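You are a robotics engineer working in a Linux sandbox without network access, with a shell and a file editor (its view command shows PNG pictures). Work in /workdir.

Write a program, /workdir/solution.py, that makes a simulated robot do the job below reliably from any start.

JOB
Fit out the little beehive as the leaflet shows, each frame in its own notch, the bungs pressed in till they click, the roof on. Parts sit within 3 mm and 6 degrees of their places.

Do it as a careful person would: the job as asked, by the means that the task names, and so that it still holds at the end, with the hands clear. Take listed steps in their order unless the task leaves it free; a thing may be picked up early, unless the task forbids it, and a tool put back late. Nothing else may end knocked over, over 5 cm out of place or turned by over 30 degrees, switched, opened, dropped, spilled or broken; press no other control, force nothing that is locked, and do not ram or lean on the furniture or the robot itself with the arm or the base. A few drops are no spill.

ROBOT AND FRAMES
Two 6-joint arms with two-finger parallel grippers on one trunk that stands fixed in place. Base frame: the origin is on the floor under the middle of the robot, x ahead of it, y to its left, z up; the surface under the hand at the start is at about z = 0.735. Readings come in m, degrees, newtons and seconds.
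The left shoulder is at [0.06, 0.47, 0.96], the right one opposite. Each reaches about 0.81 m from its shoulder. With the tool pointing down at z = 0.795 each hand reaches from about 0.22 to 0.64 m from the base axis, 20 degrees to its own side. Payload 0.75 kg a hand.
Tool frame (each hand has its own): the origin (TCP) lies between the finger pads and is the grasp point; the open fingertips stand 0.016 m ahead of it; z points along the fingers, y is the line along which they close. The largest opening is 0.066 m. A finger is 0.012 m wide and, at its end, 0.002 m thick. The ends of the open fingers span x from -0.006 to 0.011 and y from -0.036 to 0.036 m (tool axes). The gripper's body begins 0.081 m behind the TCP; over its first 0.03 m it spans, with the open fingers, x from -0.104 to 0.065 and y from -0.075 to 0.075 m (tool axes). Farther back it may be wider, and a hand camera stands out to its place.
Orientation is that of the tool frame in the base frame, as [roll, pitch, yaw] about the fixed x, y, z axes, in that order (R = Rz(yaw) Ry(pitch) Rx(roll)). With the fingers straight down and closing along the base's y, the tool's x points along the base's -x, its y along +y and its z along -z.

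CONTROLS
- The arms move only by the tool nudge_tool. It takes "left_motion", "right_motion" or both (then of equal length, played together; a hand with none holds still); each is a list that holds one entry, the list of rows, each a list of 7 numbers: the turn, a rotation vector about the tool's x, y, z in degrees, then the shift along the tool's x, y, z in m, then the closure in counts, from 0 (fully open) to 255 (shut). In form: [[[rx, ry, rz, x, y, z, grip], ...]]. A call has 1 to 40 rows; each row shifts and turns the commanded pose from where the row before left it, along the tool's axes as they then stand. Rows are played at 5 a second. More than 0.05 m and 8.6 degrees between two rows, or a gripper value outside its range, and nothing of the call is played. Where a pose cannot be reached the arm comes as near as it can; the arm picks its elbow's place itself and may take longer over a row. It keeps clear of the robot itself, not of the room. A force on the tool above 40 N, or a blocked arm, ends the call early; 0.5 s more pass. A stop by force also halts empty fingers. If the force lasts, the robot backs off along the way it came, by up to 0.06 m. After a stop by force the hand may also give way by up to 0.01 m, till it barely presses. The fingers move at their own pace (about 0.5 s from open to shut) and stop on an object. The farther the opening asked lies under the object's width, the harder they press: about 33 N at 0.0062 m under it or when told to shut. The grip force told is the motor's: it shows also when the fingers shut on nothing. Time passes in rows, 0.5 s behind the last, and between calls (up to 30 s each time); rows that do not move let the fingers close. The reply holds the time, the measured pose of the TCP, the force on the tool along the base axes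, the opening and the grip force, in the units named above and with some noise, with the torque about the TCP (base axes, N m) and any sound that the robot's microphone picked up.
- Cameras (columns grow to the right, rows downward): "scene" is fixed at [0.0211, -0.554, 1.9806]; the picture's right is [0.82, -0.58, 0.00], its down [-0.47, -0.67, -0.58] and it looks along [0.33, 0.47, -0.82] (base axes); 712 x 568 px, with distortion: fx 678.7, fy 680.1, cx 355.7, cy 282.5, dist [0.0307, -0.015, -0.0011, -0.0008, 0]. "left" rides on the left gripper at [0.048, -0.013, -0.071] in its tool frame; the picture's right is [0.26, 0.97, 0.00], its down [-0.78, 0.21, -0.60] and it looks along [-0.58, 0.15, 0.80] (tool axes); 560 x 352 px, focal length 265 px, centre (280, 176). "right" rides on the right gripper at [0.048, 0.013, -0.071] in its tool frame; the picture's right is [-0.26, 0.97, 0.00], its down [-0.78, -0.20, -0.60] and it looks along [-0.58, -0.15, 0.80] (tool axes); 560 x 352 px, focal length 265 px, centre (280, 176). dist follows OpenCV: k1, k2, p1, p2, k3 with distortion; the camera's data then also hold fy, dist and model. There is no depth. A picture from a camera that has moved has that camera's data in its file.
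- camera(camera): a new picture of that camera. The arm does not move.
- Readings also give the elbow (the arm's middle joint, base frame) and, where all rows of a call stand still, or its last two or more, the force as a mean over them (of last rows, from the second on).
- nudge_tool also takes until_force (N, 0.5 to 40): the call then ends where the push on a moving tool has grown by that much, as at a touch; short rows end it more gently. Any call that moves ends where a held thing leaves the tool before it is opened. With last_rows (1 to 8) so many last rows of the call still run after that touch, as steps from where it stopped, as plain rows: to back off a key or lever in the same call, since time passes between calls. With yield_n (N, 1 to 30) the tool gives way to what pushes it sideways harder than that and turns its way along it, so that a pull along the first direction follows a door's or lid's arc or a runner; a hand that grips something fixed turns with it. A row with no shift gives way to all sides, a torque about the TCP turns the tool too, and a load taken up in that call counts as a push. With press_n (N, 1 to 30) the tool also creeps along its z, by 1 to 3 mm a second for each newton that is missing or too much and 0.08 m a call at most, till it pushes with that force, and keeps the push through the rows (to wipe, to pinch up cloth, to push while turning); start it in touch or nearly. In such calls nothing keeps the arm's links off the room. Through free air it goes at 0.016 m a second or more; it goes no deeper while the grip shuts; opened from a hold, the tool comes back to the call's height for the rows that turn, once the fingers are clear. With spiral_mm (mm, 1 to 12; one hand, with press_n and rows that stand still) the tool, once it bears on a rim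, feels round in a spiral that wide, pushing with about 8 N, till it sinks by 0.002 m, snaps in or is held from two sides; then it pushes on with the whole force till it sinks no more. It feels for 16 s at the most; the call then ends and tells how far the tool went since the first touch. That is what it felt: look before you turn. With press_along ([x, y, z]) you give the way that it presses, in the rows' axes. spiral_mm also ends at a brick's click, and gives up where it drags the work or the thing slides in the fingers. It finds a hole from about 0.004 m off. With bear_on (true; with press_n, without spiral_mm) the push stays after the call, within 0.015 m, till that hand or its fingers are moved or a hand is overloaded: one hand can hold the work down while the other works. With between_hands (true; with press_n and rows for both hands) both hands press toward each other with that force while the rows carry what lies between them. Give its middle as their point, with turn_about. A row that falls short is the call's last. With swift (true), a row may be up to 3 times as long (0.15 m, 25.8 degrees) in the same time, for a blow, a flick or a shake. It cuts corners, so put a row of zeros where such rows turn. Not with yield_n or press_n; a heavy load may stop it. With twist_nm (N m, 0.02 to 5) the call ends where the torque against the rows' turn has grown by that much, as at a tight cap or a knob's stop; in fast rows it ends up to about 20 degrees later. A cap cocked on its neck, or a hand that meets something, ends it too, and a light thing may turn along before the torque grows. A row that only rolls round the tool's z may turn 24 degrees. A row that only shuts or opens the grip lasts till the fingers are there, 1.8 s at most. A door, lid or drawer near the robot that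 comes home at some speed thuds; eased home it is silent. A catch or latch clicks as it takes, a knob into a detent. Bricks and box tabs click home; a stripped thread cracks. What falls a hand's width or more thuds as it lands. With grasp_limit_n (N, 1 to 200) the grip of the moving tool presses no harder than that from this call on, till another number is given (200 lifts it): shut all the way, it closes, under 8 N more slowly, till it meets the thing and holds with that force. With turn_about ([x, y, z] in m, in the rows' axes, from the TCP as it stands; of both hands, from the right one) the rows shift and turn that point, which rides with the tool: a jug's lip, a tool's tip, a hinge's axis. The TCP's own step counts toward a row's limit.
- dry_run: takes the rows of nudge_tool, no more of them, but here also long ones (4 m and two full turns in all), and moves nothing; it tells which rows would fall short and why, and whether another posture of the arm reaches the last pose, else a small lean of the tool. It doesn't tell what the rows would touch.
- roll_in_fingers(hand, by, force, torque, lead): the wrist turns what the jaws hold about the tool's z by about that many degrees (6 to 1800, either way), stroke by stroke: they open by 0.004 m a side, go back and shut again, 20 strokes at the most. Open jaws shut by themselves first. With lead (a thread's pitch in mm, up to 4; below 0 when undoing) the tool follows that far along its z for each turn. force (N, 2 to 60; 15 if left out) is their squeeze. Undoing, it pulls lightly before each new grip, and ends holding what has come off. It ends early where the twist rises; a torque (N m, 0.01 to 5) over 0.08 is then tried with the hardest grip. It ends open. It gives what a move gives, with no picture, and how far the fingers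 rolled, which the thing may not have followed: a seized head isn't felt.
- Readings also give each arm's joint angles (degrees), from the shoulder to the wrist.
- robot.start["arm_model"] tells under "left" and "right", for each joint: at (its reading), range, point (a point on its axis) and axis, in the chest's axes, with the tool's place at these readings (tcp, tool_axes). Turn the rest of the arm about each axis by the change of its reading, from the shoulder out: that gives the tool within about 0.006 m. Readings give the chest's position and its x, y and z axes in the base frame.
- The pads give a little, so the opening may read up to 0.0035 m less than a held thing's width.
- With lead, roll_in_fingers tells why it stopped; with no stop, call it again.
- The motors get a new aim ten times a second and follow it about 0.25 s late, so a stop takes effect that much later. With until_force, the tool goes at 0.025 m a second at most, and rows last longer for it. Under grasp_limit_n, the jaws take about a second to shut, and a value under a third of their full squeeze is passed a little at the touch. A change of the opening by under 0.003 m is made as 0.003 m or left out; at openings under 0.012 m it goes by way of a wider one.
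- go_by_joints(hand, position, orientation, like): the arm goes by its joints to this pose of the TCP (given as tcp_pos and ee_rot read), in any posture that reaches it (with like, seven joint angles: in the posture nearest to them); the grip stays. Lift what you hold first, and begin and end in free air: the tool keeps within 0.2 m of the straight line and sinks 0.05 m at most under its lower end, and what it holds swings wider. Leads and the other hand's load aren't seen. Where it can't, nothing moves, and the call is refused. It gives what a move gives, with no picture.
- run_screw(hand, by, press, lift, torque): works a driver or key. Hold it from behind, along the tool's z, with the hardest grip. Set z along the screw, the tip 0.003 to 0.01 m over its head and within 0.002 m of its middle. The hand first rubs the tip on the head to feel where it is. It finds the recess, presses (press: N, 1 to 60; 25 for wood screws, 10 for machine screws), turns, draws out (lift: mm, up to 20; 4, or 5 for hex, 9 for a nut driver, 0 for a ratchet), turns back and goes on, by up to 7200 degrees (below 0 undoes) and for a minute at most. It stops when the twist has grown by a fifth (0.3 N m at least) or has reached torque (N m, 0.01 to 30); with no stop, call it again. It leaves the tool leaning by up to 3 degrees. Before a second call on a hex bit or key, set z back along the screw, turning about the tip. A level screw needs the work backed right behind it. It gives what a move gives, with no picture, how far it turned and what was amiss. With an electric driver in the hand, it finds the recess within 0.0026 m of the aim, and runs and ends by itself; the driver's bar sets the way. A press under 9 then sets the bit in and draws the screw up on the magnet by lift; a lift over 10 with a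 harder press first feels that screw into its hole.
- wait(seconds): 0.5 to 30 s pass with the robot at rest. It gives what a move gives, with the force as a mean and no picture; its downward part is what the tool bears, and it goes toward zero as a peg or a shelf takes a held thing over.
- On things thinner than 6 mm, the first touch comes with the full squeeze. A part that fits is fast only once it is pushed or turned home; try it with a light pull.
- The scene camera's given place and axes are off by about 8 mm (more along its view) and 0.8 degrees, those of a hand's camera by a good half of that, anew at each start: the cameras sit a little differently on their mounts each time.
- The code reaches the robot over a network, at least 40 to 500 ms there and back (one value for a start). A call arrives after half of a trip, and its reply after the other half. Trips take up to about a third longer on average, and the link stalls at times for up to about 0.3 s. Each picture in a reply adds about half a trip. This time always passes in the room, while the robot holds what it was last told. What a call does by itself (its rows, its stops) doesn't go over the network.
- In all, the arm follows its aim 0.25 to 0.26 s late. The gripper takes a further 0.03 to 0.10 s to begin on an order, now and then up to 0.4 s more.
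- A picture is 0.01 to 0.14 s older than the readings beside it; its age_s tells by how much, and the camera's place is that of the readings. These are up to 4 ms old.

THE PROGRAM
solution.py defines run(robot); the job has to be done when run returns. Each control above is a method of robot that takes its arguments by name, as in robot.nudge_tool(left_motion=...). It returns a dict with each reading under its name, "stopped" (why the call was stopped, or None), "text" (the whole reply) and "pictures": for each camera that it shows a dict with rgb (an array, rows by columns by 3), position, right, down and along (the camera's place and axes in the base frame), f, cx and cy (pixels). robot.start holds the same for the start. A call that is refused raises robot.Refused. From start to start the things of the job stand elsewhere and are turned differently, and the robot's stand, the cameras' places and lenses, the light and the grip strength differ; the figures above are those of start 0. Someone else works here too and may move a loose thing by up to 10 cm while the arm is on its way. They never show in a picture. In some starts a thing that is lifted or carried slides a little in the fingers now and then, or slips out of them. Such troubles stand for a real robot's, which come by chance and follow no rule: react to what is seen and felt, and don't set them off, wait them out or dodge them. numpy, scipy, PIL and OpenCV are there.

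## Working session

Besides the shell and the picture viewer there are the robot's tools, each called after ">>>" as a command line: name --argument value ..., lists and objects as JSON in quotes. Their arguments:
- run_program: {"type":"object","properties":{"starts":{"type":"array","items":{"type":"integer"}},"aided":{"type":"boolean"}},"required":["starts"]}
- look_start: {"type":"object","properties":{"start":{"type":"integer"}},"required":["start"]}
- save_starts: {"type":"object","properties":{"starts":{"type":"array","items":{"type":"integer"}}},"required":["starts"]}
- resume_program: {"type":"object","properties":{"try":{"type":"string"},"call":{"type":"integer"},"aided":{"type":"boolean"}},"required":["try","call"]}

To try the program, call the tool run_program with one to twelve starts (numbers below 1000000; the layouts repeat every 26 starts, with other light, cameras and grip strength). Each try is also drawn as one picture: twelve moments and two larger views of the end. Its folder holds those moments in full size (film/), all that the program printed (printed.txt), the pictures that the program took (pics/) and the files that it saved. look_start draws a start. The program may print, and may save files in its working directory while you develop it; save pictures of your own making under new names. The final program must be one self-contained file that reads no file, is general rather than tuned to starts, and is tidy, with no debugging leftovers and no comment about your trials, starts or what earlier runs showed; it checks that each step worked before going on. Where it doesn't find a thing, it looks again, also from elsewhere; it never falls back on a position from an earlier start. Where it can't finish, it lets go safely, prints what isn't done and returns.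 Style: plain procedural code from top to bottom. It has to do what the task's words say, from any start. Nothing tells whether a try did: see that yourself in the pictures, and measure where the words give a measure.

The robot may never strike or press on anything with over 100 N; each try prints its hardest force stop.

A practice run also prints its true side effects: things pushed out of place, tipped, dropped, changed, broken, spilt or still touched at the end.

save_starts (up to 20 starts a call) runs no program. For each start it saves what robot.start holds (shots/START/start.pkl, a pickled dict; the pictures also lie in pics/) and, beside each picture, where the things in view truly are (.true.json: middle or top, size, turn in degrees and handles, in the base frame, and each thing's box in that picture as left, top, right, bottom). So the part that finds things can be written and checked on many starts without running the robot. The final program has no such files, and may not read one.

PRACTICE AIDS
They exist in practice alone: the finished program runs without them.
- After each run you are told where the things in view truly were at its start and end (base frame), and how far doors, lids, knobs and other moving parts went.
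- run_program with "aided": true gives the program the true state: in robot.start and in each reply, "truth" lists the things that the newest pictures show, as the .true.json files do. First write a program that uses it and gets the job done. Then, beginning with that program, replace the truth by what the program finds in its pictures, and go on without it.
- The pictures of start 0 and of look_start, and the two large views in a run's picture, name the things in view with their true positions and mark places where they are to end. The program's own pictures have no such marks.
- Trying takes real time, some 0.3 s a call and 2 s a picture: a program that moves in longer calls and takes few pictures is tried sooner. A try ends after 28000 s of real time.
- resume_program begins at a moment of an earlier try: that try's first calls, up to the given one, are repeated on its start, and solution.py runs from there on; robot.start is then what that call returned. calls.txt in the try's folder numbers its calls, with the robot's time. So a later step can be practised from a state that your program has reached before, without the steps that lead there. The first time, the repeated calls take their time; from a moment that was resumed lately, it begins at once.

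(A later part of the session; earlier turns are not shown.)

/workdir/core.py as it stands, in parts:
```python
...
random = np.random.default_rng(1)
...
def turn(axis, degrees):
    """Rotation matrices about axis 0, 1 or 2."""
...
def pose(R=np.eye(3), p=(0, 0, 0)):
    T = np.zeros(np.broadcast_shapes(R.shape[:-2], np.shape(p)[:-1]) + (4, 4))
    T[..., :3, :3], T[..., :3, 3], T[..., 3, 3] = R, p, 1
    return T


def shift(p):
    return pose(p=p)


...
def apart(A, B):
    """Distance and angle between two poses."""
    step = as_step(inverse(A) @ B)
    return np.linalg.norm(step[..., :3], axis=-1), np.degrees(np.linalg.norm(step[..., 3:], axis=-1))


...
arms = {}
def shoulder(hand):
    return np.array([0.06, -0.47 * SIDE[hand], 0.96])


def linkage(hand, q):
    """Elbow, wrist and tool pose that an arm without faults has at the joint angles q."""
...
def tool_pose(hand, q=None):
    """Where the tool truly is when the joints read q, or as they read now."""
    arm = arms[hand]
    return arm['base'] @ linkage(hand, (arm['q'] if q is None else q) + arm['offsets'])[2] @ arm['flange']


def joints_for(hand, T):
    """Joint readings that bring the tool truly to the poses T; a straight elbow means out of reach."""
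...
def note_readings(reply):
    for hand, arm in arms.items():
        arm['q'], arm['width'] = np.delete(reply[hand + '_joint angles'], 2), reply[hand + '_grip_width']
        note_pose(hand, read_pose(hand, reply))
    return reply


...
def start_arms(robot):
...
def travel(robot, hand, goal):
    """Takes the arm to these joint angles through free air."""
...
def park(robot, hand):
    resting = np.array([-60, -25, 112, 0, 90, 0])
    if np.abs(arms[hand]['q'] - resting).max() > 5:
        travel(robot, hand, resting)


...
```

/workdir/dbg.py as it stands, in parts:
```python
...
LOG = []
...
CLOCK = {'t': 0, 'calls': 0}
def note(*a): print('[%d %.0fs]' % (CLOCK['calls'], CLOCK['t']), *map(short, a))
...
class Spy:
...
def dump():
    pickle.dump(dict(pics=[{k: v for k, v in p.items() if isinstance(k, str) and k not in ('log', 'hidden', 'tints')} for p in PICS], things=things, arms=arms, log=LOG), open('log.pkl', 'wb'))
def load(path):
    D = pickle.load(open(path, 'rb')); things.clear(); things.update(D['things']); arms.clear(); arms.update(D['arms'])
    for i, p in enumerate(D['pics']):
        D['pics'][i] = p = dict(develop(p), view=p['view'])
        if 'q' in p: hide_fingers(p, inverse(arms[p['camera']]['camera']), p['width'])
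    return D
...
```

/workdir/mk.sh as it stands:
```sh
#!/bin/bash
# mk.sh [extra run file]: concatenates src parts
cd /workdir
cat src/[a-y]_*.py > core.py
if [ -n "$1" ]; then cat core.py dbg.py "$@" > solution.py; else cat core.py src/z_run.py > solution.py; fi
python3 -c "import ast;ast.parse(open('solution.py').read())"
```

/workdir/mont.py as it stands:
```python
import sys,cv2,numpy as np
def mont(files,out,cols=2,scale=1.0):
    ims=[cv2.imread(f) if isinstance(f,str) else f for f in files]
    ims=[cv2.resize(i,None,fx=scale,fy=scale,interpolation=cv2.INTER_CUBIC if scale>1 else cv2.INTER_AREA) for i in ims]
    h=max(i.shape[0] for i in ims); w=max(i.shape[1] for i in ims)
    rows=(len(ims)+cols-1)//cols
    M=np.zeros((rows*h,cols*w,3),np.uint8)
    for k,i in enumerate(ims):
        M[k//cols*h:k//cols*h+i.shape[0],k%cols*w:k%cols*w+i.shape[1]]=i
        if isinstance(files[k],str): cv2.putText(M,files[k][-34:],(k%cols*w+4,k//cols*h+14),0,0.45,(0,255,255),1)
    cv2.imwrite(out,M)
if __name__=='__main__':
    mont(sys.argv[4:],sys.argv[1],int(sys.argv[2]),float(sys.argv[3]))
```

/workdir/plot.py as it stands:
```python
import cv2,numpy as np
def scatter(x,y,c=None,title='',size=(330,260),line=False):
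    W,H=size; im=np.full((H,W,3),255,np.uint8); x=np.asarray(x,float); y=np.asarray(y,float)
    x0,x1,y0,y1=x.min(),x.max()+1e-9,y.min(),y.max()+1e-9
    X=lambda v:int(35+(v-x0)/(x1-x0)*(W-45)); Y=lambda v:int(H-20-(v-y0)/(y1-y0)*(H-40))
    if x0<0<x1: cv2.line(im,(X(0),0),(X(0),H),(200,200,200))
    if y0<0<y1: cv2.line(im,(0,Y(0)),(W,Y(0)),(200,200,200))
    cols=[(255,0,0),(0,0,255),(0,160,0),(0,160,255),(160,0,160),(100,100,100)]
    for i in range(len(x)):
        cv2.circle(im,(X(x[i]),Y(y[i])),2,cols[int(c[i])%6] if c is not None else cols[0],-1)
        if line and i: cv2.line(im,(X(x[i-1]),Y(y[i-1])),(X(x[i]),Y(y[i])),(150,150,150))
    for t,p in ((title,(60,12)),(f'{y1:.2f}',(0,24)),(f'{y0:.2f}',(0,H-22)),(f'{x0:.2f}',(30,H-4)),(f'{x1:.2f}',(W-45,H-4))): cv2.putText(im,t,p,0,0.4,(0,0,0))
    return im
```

```bash
cd /workdir; head -13 runs/016_start6/printed.txt
```

```text
-0.8 -2.6  9.0 | -1.5 -1.7  1.2 | -0.6  0.6 -0.2 | -0.0  1.2 -0.9 | -0.0  1.3 -0.9 | -0.7  1.1 -2.3 | -0.3  0.2 -3.4 | -0.3  0.2 -3.4 | -0.0  0.4 -4.6 |  0.3  0.9 -4.7 | [ 0.  -0.4 -0.4]
-0.6 -0.3  7.6 | -0.5 -0.3  4.4 | -0.4 -0.5  0.6 | -0.6 -0.5 -1.4 |  0.1  0.2 -1.5 |  0.2  0.3 -1.5 |  0.1  0.3 -1.6 |  0.2  0.3 -1.6 |  0.9 -0.5 -3.1 |  0.9 -1.1 -5.7 | [-0.3 -0.1 -0. ]
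-0.5 -1.6  8.5 | -1.3 -0.6  3.8 | -0.9  0.3 -0.7 | -0.9  0.3 -0.7 | -0.7  0.6 -0.9 |  0.2  0.0 -1.1 |  0.3  0.5 -0.4 |  0.3  0.8 -0.4 |  1.0  1.7 -0.0 |  1.4  1.7 -3.9 | [ 0.  -0.3 -0.4]
-1.4 -0.6  9.4 | -0.4 -0.9  3.8 | -0.3 -1.0 -0.1 |  0.1 -0.4 -1.9 |  0.8  0.5 -1.2 |  0.8  0.5 -1.2 |  0.7  0.4 -1.5 |  0.3 -0.2 -2.7 | -0.1 -0.8 -5.3 |  0.4 -0.6 -5.8 | [-0.5 -0.4 -0.3]
 1.1 -1.6  7.5 | -1.1 -0.4  2.8 | -1.2 -0.4 -0.5 | -1.2 -0.0 -0.5 | -0.8  0.2 -2.2 |  0.9  1.0 -2.1 |  0.6  0.9 -2.5 |  0.2  0.7 -3.3 | -0.2  0.2 -6.4 |  0.4  0.7 -6.1 | [-0.2 -0.2 -0.5]
 0.9 -1.3  7.4 | -0.2 -0.9  4.1 | -0.5 -0.6  2.8 | -0.9 -0.2 -0.8 | -1.1 -0.4 -3.2 | -0.4  0.4 -4.4 | -0.2  0.5 -3.9 | -0.3  0.5 -3.9 |  0.3  1.5 -4.7 |  0.2  0.6 -8.0 | [-0.3 -0.4 -0.3]
-1.0 -0.6  8.8 | -0.9 -1.4  1.5 |  0.1 -0.1  0.3 |  0.2 -0.0 -0.2 |  0.2 -0.2 -0.3 |  0.2 -0.2 -0.3 |  0.2 -0.2 -0.3 |  0.2 -0.2 -0.3 |  0.3  0.1 -2.5 |  0.8  0.5 -5.5 | [-0.4 -0.6 -0.5]
 0.2 -2.2  8.4 | -1.5 -0.1  3.8 | -1.5 -0.0 -0.6 | -0.5  1.0 -1.2 |  0.2  0.6 -1.1 |  0.2  0.5 -1.1 |  0.3  1.0 -1.0 |  0.1 -0.8 -4.5 |  0.8 -0.1 -4.5 |  0.5 -0.7 -6.6 | [-0.1 -0.1 -0.5]
-1.1  1.2 15.8 | -0.3 -0.4  9.7 |  0.2 -0.3  9.8 |  0.1 -0.5  7.5 |  0.1 -0.8  6.3 |  0.4 -0.6  5.6 |  0.3 -0.6  4.0 |  0.3 -0.5  4.0 |  0.9 -0.1  4.7 |  1.0  0.4  3.5 | [1.  0.9 1.1]
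 0.1 -1.1 19.9 | -0.4 -1.1 12.1 |  0.4 -0.4 13.0 |  0.6 -0.2 10.6 |  0.1 -1.0  4.7 |  0.3 -0.5  6.2 |  0.4 -0.5  6.4 |  0.9 -0.1  6.6 | -0.1  0.5  3.9 |  0.4  1.6  4.7 | [1.1 1.4 1.7]
-1.0  0.6 22.2 | -0.4 -0.2 14.6 |  0.5 -0.6 13.2 |  0.2 -0.8  9.2 |  0.3 -0.6  8.7 |  1.2 -0.3  9.4 |  0.5 -1.2  4.4 |  0.2 -1.0  3.7 | -0.1 -0.5  2.1 | -0.5 -0.1  0.8 | [1.1 1.3 1.8]
-0.7 -0.6 15.7 | -0.2 -0.1 16.1 |  0.3  0.7 16.3 | -0.4 -0.2  7.9 | -0.9 -1.0  3.2 | -0.5 -0.5  4.3 |  0.4  1.0  8.2 |  0.6  1.5  8.0 | -0.5 -0.3 -0.8 | -0.4  0.0 -2.1 | [1.  1.1 0.9]
-1.6  0.9 16.8 |  0.6 -0.1 15.3 |  0.3 -0.9  9.2 |  0.6 -0.6  9.2 |  0.6 -0.4  7.2 |  0.5 -1.0  5.1 |  0.9 -0.8  5.6 |  0.3 -0.1  5.8 |  0.2  0.0  4.0 | -0.6  1.0  2.6 | [0.6 0.9 1.4]
```

```bash
cd /workdir; cat > x2.py <<'E'
DOWN = np.diag([-1., 1, -1])
def run(robot):
    robot = Spy(robot)
    try:
        start_arms(robot); h = 'right'; a = arms[h]
        park(robot, 'left')
        T = pose(turn(1, -45) @ DOWN @ turn(2, 180), [0.55, -0.06, 0.96]); q0 = joints_for(h, T)
        travel(robot, h, q0)
        c0 = a['command'].copy(); u = np.array([1, 2.5, 1.5, 1, 1, 1])
        def go(tag, d):
            c = c0 + d * u; T = linkage(h, c)[2]; t = time.time()
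            r = note_readings(robot.go_by_joints(hand=h, position=T[:3, 3].tolist(), orientation=Rotation.from_matrix(T[:3, :3]).as_euler('xyz', degrees=True).tolist(), like=np.insert(c, 2, 0).tolist()))
            LOG.append((tag, c, a['q'].copy(), np.array(r[h + '_joint angles']), r[h + '_tcp_pos'], r[h + '_wrist_force'], r['t'], time.time() - t))
        for d in np.r_[np.arange(0, 1, 0.025), np.arange(1, -0.6, -0.025)]: go('fine', d)
        for d in np.r_[np.arange(-0.6, 1.8, 0.2), np.arange(1.8, -1.0, -0.2)]: go('coarse', d)
        for k in range(10):
            d = random.uniform(-0.5, 0.5)
            go('back', d - 1.2); go('ramp', d)
        note(CLOCK['last']['text'][:300], [np.round(l[-1], 2) for l in LOG[-5:]], [l[-2] for l in LOG[-5:]])
    finally:
        dump()
E
./mk.sh x2.py; cat > t19.py <<'E'
import pickle,numpy as np
from plot import scatter
from mont import mont
L=pickle.load(open('runs/017_start6/log.pkl','rb'))['log']
C=np.array([l[1] for l in L]); Q=np.array([l[2] for l in L]); tag=np.array([l[0] for l in L])
ims=[]
for j in range(6):
    m=tag=='fine'; ims.append(scatter(C[m,j]-C[0,j],Q[m,j]-C[0,j],np.arange(m.sum())>40,f'fine q vs c {j}',size=(500,260),line=True))
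for j in range(6):
    col=np.array([['fine','coarse','dither','back','ramp','wait'].index(t) for t in tag])
    ims.append(scatter(np.arange(len(L)),Q[:,j]-C[:,j],col,f'q-c {j}',size=(500,260),line=True))
mont(ims,'v/a.png',3,1)
E
```

```text
(no output)
```

>>> run_program --starts '[6]'

```text
start 6: the program ran to its end; ended at 194 s after 153 calls; force stops 0; side effects: none; picture: runs/017_start6/film.png
truly, at the start (base frame, m): mating hive box middle [0.526, 0.015, 0.802], turned -90.0 degrees; honey frame middle [0.633, 0.358, 0.785], turned -90.0 degrees; foundation frame middle [0.633, 0.202, 0.785], turned -90.0 degrees; brood frame middle [0.633, 0.41, 0.785], turned -90.0 degrees; foundation frame middle [0.633, 0.254, 0.785], turned -90.0 degrees; honey frame middle [0.633, 0.306, 0.785], turned -90.0 degrees; queen excluder middle [0.455, -0.17, 0.787], turned -90.0 degrees; frame feeder middle [0.316, -0.418, 0.777], turned -28.0 degrees; landing board middle [0.457, -0.417, 0.754], turned -85.0 degrees; entrance block middle [0.35, -0.158, 0.745], turned 159.0 degrees; crown board middle [0.415, 0.335, 0.756], turned -26.0 degrees; hive roof middle [0.666, -0.373, 0.772], turned -88.0 degrees; feed hole bung middle [0.461, -0.209, 0.755], turned -62.0 degrees; feed hole bung middle [0.452, -0.306, 0.755], turned 127.0 degrees
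truly, at the end (base frame, m): mating hive box middle [0.526, 0.015, 0.802], turned -90.0 degrees; honey frame middle [0.633, 0.358, 0.785], turned -90.0 degrees; foundation frame middle [0.633, 0.202, 0.785], turned -90.0 degrees; brood frame middle [0.633, 0.41, 0.785], turned -90.0 degrees; foundation frame middle [0.633, 0.254, 0.785], turned -90.0 degrees; honey frame middle [0.633, 0.306, 0.785], turned -90.0 degrees; queen excluder middle [0.455, -0.17, 0.787], turned -90.0 degrees; frame feeder middle [0.316, -0.418, 0.777], turned -28.0 degrees; landing board middle [0.457, -0.417, 0.754], turned -85.0 degrees; crown board middle [0.415, 0.335, 0.756], turned -26.0 degrees; hive roof middle [0.666, -0.373, 0.772], turned -88.0 degrees; feed hole bung middle [0.461, -0.209, 0.755], turned -62.0 degrees; feed hole bung middle [0.452, -0.306, 0.755], turned 127.0 degrees; hive parts board middle [0.545, 0.015, 0.745], turned -90.0 degrees; beehive leaflet middle [0.82, 0.015, 0.868], turned -90.0 degrees
[153 194s] t: 194.2
left_tcp_pos: [0.179, 0.6762, 1.0718]
left_ee_rot: [179.9, 2.3, -120.0]
left_wrist_force: [3.3, 4.6, 1.6]
left_torque: [0.15, -0.06, 0.0]
left_grip_width: 0.0659
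left_grip_force: 0.0
left_joint angles: [-59.9, -24.4, 0.0, 111.8, -0.1, 90.4, 0.1]
left_elbow: [0.025, 0.4101, 1.258]
right_tcp_ [np.float64(0.6), np.float64(0.6), np.float64(0.57), np.float64(0.58), np.float64(0.57)] [189.3, 190.5, 191.8, 193.0, 194.2]
```

```bash
cd /workdir; python3 t19.py
```

```text
(no output)
```

View /workdir/v/a.png

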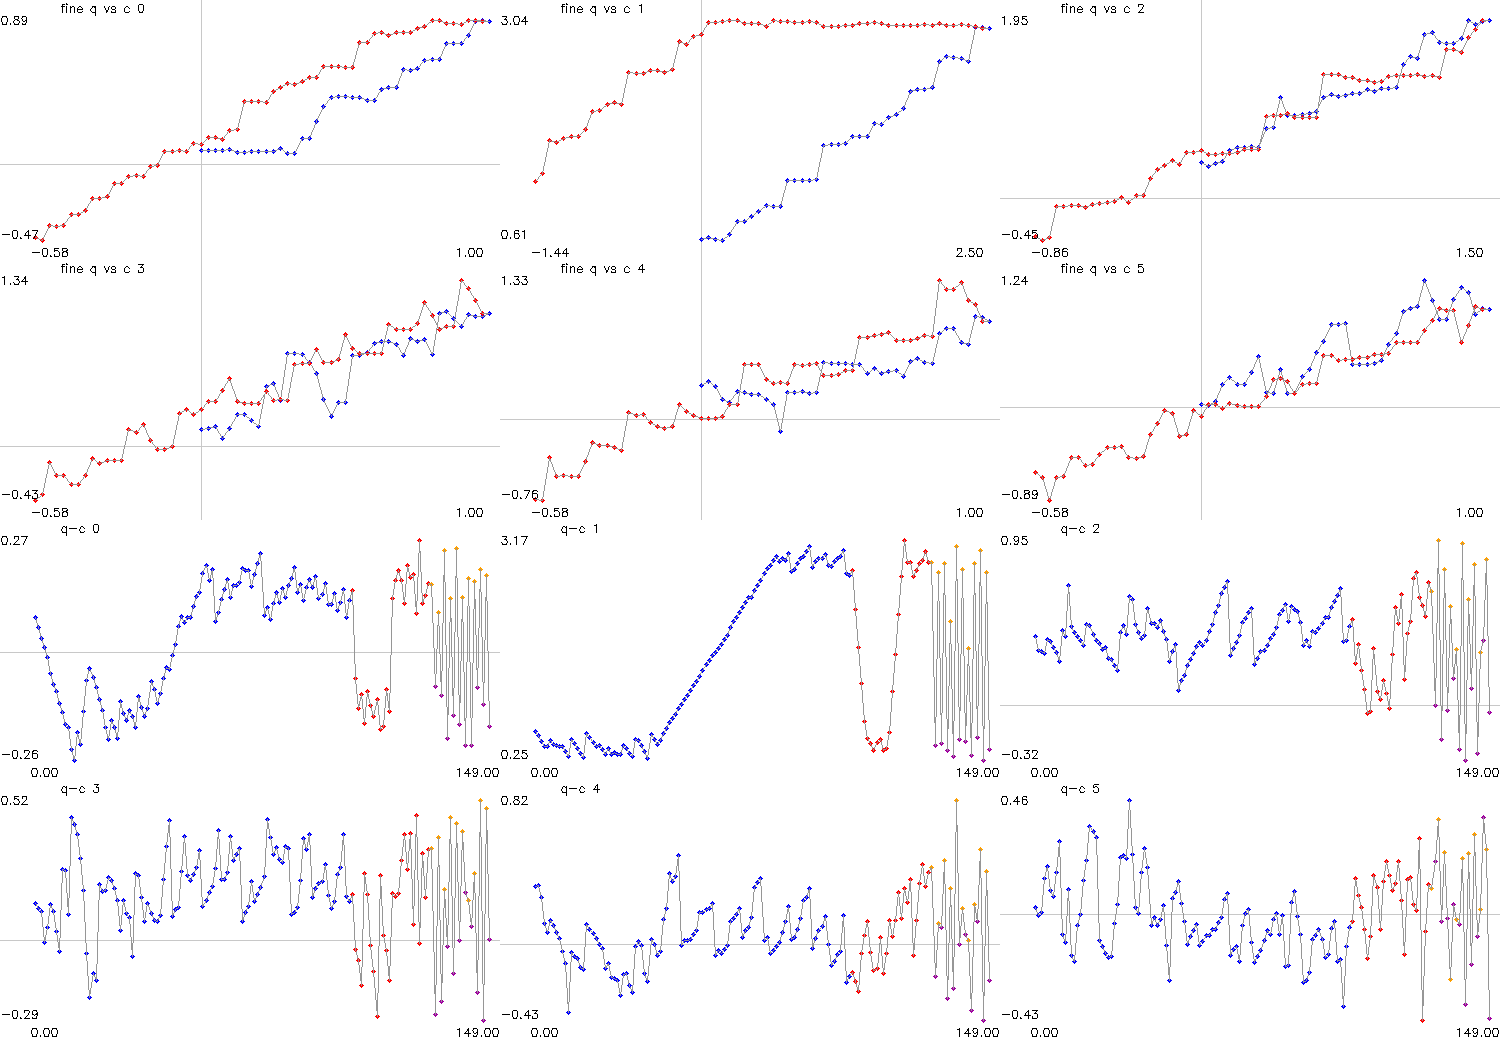

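```bash
cd /workdir; cat > x2.py <<'E'
DOWN = np.diag([-1., 1, -1])
def run(robot):
    robot = Spy(robot)
    try:
        start_arms(robot); h = 'right'; a = arms[h]
        park(robot, 'left')
        T = pose(turn(1, -50) @ DOWN @ turn(2, 180), [0.55, -0.06, 0.95]); q0 = joints_for(h, T)
        travel(robot, h, q0)
        note_readings(robot.go_by_joints(hand=h, position=T[:3, 3].tolist(), orientation=Rotation.from_matrix(T[:3, :3]).as_euler('xyz', degrees=True).tolist(), like=np.insert(q0, 2, 0).tolist()))
        S = dict(T=T); R = T[:3, :3].T
        def go(tag, move, n=1):
            r = note_readings(robot.nudge_tool(right_motion=[[np.r_[0, 0, 0, R @ move / n, 0].tolist()] * n])); S['T'] = shift(move) @ S['T']
            c = joints_for(h, S['T']); w = np.linalg.norm(linkage(h, c)[1] - shoulder(h))
            E = tool_pose(h)
            print(tag, 'reach %.3f elbow %.1f' % (w, c[2]), 'q-c', (a['q'] - c).round(1), 'p', ((E[:3, 3] - S['T'][:3, 3]) * 1000).round(1), 'rot %.1f' % apart(E, S['T'])[1])
        for k in range(7):
            go('out ', np.array([0, 0.02 if k < 2 else 0.009, 0]), 2)
            go('up  ', np.array([0, 0, 0.03]), 3)
            go('down', np.array([0, 0, -0.04]), 4)
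            go('slow', np.array([0, 0, -0.01]), 12)
            go('one ', np.array([0, 0, -0.004]), 1)
            go('up  ', np.array([0, 0, 0.024]), 1)
    finally:
        dump()
E
./mk.sh x2.py
```

```text
(no output)
```

>>> run_program --starts '[6]'

```text
start 6: the program ran to its end; ended at 91 s after 46 calls; force stops 0; side effects: none; picture: runs/018_start6/film.png
truly, at the start (base frame, m): mating hive box middle [0.526, 0.015, 0.802], turned -90.0 degrees; honey frame middle [0.633, 0.358, 0.785], turned -90.0 degrees; foundation frame middle [0.633, 0.202, 0.785], turned -90.0 degrees; brood frame middle [0.633, 0.41, 0.785], turned -90.0 degrees; foundation frame middle [0.633, 0.254, 0.785], turned -90.0 degrees; honey frame middle [0.633, 0.306, 0.785], turned -90.0 degrees; queen excluder middle [0.455, -0.17, 0.787], turned -90.0 degrees; frame feeder middle [0.316, -0.418, 0.777], turned -28.0 degrees; landing board middle [0.457, -0.417, 0.754], turned -85.0 degrees; entrance block middle [0.35, -0.158, 0.745], turned 159.0 degrees; crown board middle [0.415, 0.335, 0.756], turned -26.0 degrees; hive roof middle [0.666, -0.373, 0.772], turned -88.0 degrees; feed hole bung middle [0.461, -0.209, 0.755], turned -62.0 degrees; feed hole bung middle [0.452, -0.306, 0.755], turned 127.0 degrees
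truly, at the end (base frame, m): mating hive box middle [0.526, 0.015, 0.802], turned -90.0 degrees; honey frame middle [0.633, 0.358, 0.785], turned -90.0 degrees; foundation frame middle [0.633, 0.202, 0.785], turned -90.0 degrees; brood frame middle [0.633, 0.41, 0.785], turned -90.0 degrees; foundation frame middle [0.633, 0.254, 0.785], turned -90.0 degrees; honey frame middle [0.633, 0.306, 0.785], turned -90.0 degrees; queen excluder middle [0.455, -0.17, 0.787], turned -90.0 degrees; frame feeder middle [0.316, -0.418, 0.777], turned -28.0 degrees; landing board middle [0.457, -0.417, 0.754], turned -85.0 degrees; entrance block middle [0.35, -0.158, 0.745], turned 159.0 degrees; crown board middle [0.415, 0.335, 0.756], turned -26.0 degrees; hive roof middle [0.666, -0.373, 0.772], turned -88.0 degrees; feed hole bung middle [0.461, -0.209, 0.755], turned -62.0 degrees; feed hole bung middle [0.452, -0.306, 0.755], turned 127.0 degrees; hive parts board middle [0.545, 0.015, 0.745], turned -90.0 degrees; beehive leaflet middle [0.82, 0.015, 0.868], turned -90.0 degrees
1  0.3  1.  -0.1 -0.   0.3] p [-0.8 -2.6 -9.4] rot 1.1
up   reach 0.595 elbow 32.5 q-c [-0.   0.7  0.6 -0.   0.1  0.1] p [ -0.3  -1.5 -12.5] rot 1.3
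down reach 0.587 elbow 40.1 q-c [-0.1  0.4  0.1  0.3  0.4 -0.2] p [-0.7 -1.6 -6.2] rot 0.9
slow reach 0.585 elbow 41.4 q-c [-0.   0.5 -0.1  0.3  0.5 -0.3] p [-0.6 -1.9 -6.8] rot 1.1
one  reach 0.584 elbow 41.9 q-c [-0.1  0.4 -0.2  0.3  0.6 -0.3] p [-0.4 -1.8 -4.1] rot 0.8
up   reach 0.589 elbow 38.6 q-c [-0.1  1.2  1.1 -0.1 -0.1  0.3] p [ -1.2  -3.  -21.2] rot 2.1
out  reach 0.596 elbow 32.1 q-c [-0.2  0.2  1.  -0.1 -0.1  0.2] p [ 0.1 -3.  -8.9] rot 1.1
up   reach 0.603 elbow 23.2 q-c [-0.1  0.5  0.5  0.   0.  -0. ] p [ 0.7 -1.8 -9.3] rot 1.0
down reach 0.594 elbow 34.0 q-c [-0.1  1.2 -0.4  0.4  0.6 -0.5] p [ -0.2  -2.  -12.4] rot 1.5
slow reach 0.592 elbow 35.6 q-c [-0.1  0.9 -0.3  0.5  0.8 -0.6] p [ -0.6  -2.5 -10.4] rot 1.6
one  reach 0.592 elbow 36.2 q-c [-0.1  0.8 -0.6  0.4  0.8 -0.5] p [-0.3 -1.8 -7. ] rot 1.1
up   reach 0.596 elbow 32.1 q-c [-0.   1.3  0.1  0.   0.2 -0.1] p [ -0.4  -1.7 -16.8] rot 1.7
out  reach 0.603 elbow 22.1 q-c [-0.1  0.7 -0.2  0.2  0.5 -0.4] p [ 0.4 -1.9 -7.2] rot 1.0
[36 72s] STOP None ['right hand out of reach, approached as far as the arm can: row 3 (row 3: the arm is stretched; short by 0.011 m and 0.0 degrees)']
up   reach 0.606 elbow 11.3 q-c [-0.   0.1  3.  -0.4 -1.4  1.5] p [ -1.3  -2.8 -18.9] rot 1.1
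down reach 0.601 elbow 25.4 q-c [-0.1  1.7  4.2 -0.7 -1.7  2. ] p [ -2.6  -4.7 -44.5] rot 3.4
slow reach 0.600 elbow 27.9 q-c [ 0.   1.5  4.3 -0.8 -1.6  2.1] p [ -3.9  -5.6 -43.4] rot 3.4
one  reach 0.599 elbow 28.7 q-c [ 0.   1.5  4.1 -0.8 -1.6  2.1] p [ -4.   -5.5 -42.4] rot 3.2
up   reach 0.603 elbow 22.1 q-c [ 0.   0.6  7.4 -1.4 -3.   3.4] p [ -3.5  -5.3 -49.9] rot 3.6
out  reach 0.606 elbow 11.3 q-c [-0.1  0.1  2.8 -0.5 -1.6  1.5] p [ -0.8  -3.9 -16.6] rot 0.7
[42 83s] STOP None ['right hand out of reach, approached as far as the arm can: row 2 (row 2: the arm is stretched; short by 0.011 m and 0.0 degrees)']
up   reach 0.606 elbow 11.3 q-c [-0.1  3.3  1.3 -0.3 -2.4  1.9] p [ -3.   -4.6 -46.2] rot 1.6
down reach 0.606 elbow 11.3 q-c [-0.  -3.3 18.  -2.6 -8.4  8.1] p [ -6.4  -7.3 -65.4] rot 3.5
slow reach 0.606 elbow 11.3 q-c [ 0.  -4.5 19.  -2.9 -8.7  8.6] p [ -6.2  -6.2 -57. ] rot 2.8
one  reach 0.606 elbow 11.3 q-c [-0.  -4.9 19.1 -3.  -8.8  8.7] p [ -5.4  -5.7 -52.9] rot 2.4
up   reach 0.606 elbow 11.3 q-c [ 0.  -2.5 17.3 -2.6 -8.5  7.8] p [ -6.7  -7.  -70.5] rot 3.6
```

```bash
cd /workdir; ls runs | tail -2; head -24 runs/$(ls runs | tail -1)/printed.txt
```

```text
017_start6
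018_start6
out  reach 0.559 elbow 56.7 q-c [-0.3  0.3  1.1  0.1 -0.7  0.1] p [  0.1  -2.9 -10.6] rot 0.9
up   reach 0.566 elbow 53.0 q-c [-0.3  1.7  1.1  0.1 -0.7  0.2] p [  0.5  -2.1 -25.8] rot 2.2
down reach 0.557 elbow 57.7 q-c [-0.1  0.5  0.   0.2  0.3 -0.1] p [-0.  -1.9 -6.2] rot 0.8
slow reach 0.555 elbow 58.5 q-c [-0.1  0.3  0.1  0.3  0.4 -0.2] p [-0.3 -2.1 -4.9] rot 0.8
one  reach 0.554 elbow 58.9 q-c [-0.1  0.6 -0.1  0.2  0.3 -0.2] p [ 0.4 -1.8 -6. ] rot 0.8
up   reach 0.559 elbow 56.7 q-c [-0.   1.9  1.1 -0.3 -0.3  0.7] p [ -1.7  -3.3 -28.1] rot 2.5
out  reach 0.575 elbow 48.3 q-c [-0.1  0.6  0.7 -0.1 -0.1  0.3] p [ -0.3  -2.5 -10.8] rot 1.1
up   reach 0.581 elbow 43.9 q-c [-0.1  1.5  0.8 -0.1 -0.2  0.3] p [ -0.1  -1.4 -22. ] rot 1.9
down reach 0.573 elbow 49.5 q-c [-0.1  0.5 -0.1  0.3  0.5 -0.2] p [-0.2 -2.  -6.1] rot 0.9
slow reach 0.571 elbow 50.5 q-c [-0.1  0.7 -0.5  0.4  0.6 -0.5] p [ 0.2 -1.3 -5.3] rot 0.9
one  reach 0.570 elbow 50.9 q-c [-0.1  0.4 -0.2  0.3  0.5 -0.2] p [ 0.  -1.8 -4.7] rot 0.8
up   reach 0.575 elbow 48.3 q-c [-0.   1.8  0.5 -0.1  0.1  0.2] p [ -1.   -2.4 -23.2] rot 2.2
out  reach 0.582 elbow 43.8 q-c [-0.   0.4  0.9 -0.1 -0.1  0.3] p [ -0.9  -2.4 -10.2] rot 1.1
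up   reach 0.588 elbow 38.8 q-c [-0.   1.2 -0.6  0.1  0.4 -0.3] p [  0.6  -0.2 -10.5] rot 1.1
down reach 0.580 elbow 45.1 q-c [-0.1  0.6 -0.5  0.3  0.6 -0.4] p [-0.  -1.3 -5. ] rot 0.9
slow reach 0.578 elbow 46.3 q-c [-0.1  0.7 -0.6  0.5  0.6 -0.5] p [ 0.1 -1.  -5.5] rot 0.9
one  reach 0.577 elbow 46.7 q-c [-0.1  0.5  0.   0.2  0.4 -0.2] p [-0.5 -1.9 -6.1] rot 0.9
up   reach 0.582 elbow 43.8 q-c [-0.1  1.4  0.8 -0.1 -0.1  0.3] p [ -0.8  -2.7 -21.6] rot 2.0
out  reach 0.589 elbow 38.6 q-c [-0.1  0.3  1.  -0.1 -0.   0.3] p [-0.8 -2.6 -9.4] rot 1.1
up   reach 0.595 elbow 32.5 q-c [-0.   0.7  0.6 -0.   0.1  0.1] p [ -0.3  -1.5 -12.5] rot 1.3
down reach 0.587 elbow 40.1 q-c [-0.1  0.4  0.1  0.3  0.4 -0.2] p [-0.7 -1.6 -6.2] rot 0.9
slow reach 0.585 elbow 41.4 q-c [-0.   0.5 -0.1  0.3  0.5 -0.3] p [-0.6 -1.9 -6.8] rot 1.1
one  reach 0.584 elbow 41.9 q-c [-0.1  0.4 -0.2  0.3  0.6 -0.3] p [-0.4 -1.8 -4.1] rot 0.8
up   reach 0.589 elbow 38.6 q-c [-0.1  1.2  1.1 -0.1 -0.1  0.3] p [ -1.2  -3.  -21.2] rot 2.1
```

```bash
cd /workdir
cat > t20.py <<'E'
import json,cv2,numpy as np
from mont import mont
rows=[]
for name in ['entrance block','landing board','feed hole bung','frame feeder','queen excluder','hive roof','crown board','honey frame','foundation frame','brood frame']:
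    row=[]
    for s in range(26):
        im=cv2.imread(f'shots/{s}/pics/000_scene.png'); T=[t for t in json.load(open(f'shots/{s}/pics/000_scene.true.json'))['things'] if t['name']==name]
        if not T: row.append(np.zeros((56,56,3),np.uint8)); continue
        l,t,r,b=T[0]['box']; c=((l+r)/2,(t+b)/2); w=int(max(r-l,b-t)*1.15)+6
        row.append(cv2.resize(cv2.getRectSubPix(im,(w,w),c),(56,56),interpolation=cv2.INTER_AREA if w>56 else cv2.INTER_CUBIC))
    rows+=row
mont(rows,'v/a.png',26,1.2)
E
python3 t20.py; cat > t21.py <<'E'
from solution import *
from mont import mont
D=load('runs/013_start6/log.pkl')
mont([p['rgb'][::-1,::-1,::-1].copy() if 'q' in p else cv2.resize(p['rgb'][...,::-1],(441,352)) for p in D['pics'] if p['tag']=='survey' or p['camera']=='scene'],'v/b.png',3,0.9)
E
python3 t21.py
```

```text
Traceback (most recent call last):
  File "/workdir/t20.py", line 9, in <module>
    l,t,r,b=T[0]['box']; c=((l+r)/2,(t+b)/2); w=int(max(r-l,b-t)*1.15)+6
            ~~~~^^^^^^^
KeyError: 'box'
```

View /workdir/v/a.png

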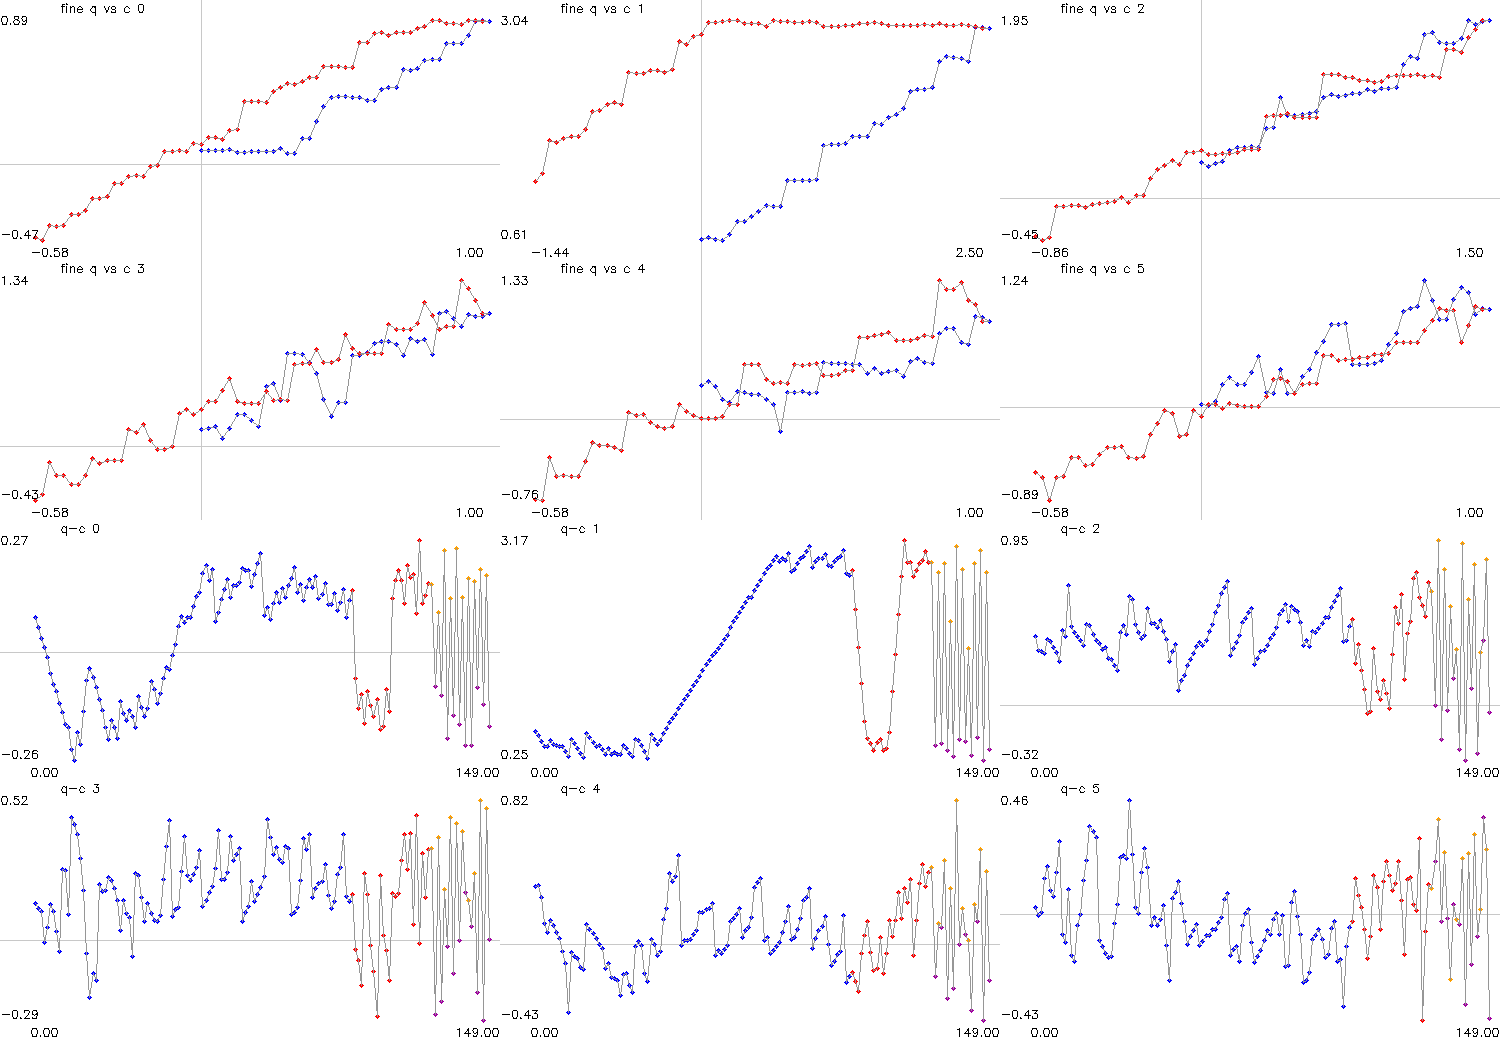

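View /workdir/v/b.png

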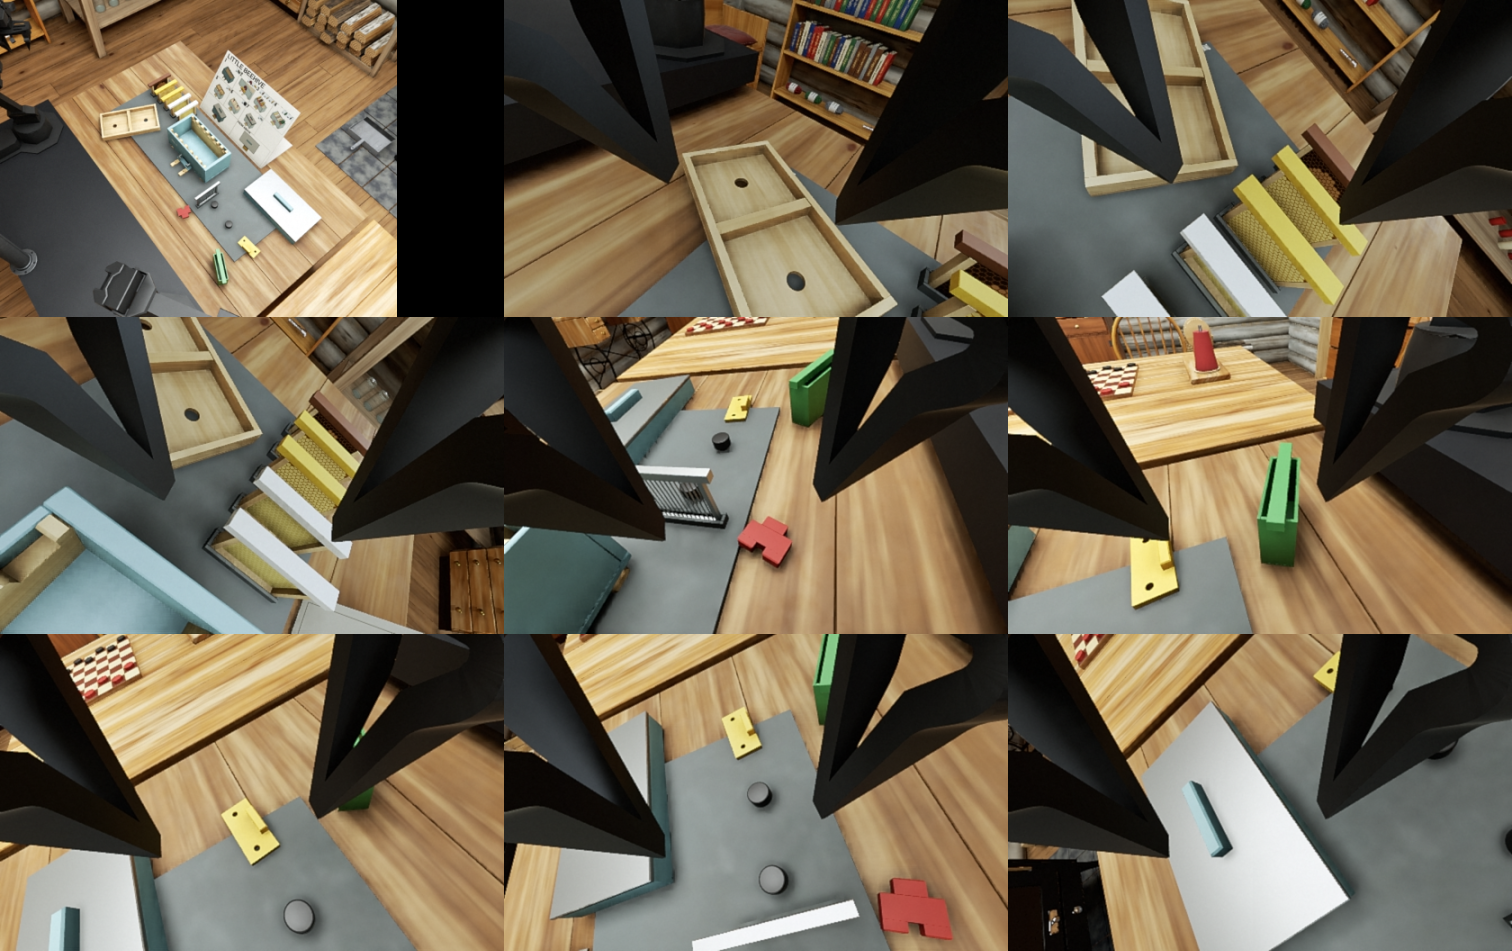

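```bash
cd /workdir; sed -i "s/if t\['name'\]==name\]/if t['name']==name and 'box' in t]/" t20.py; python3 t20.py
```

```text
(no output)
```

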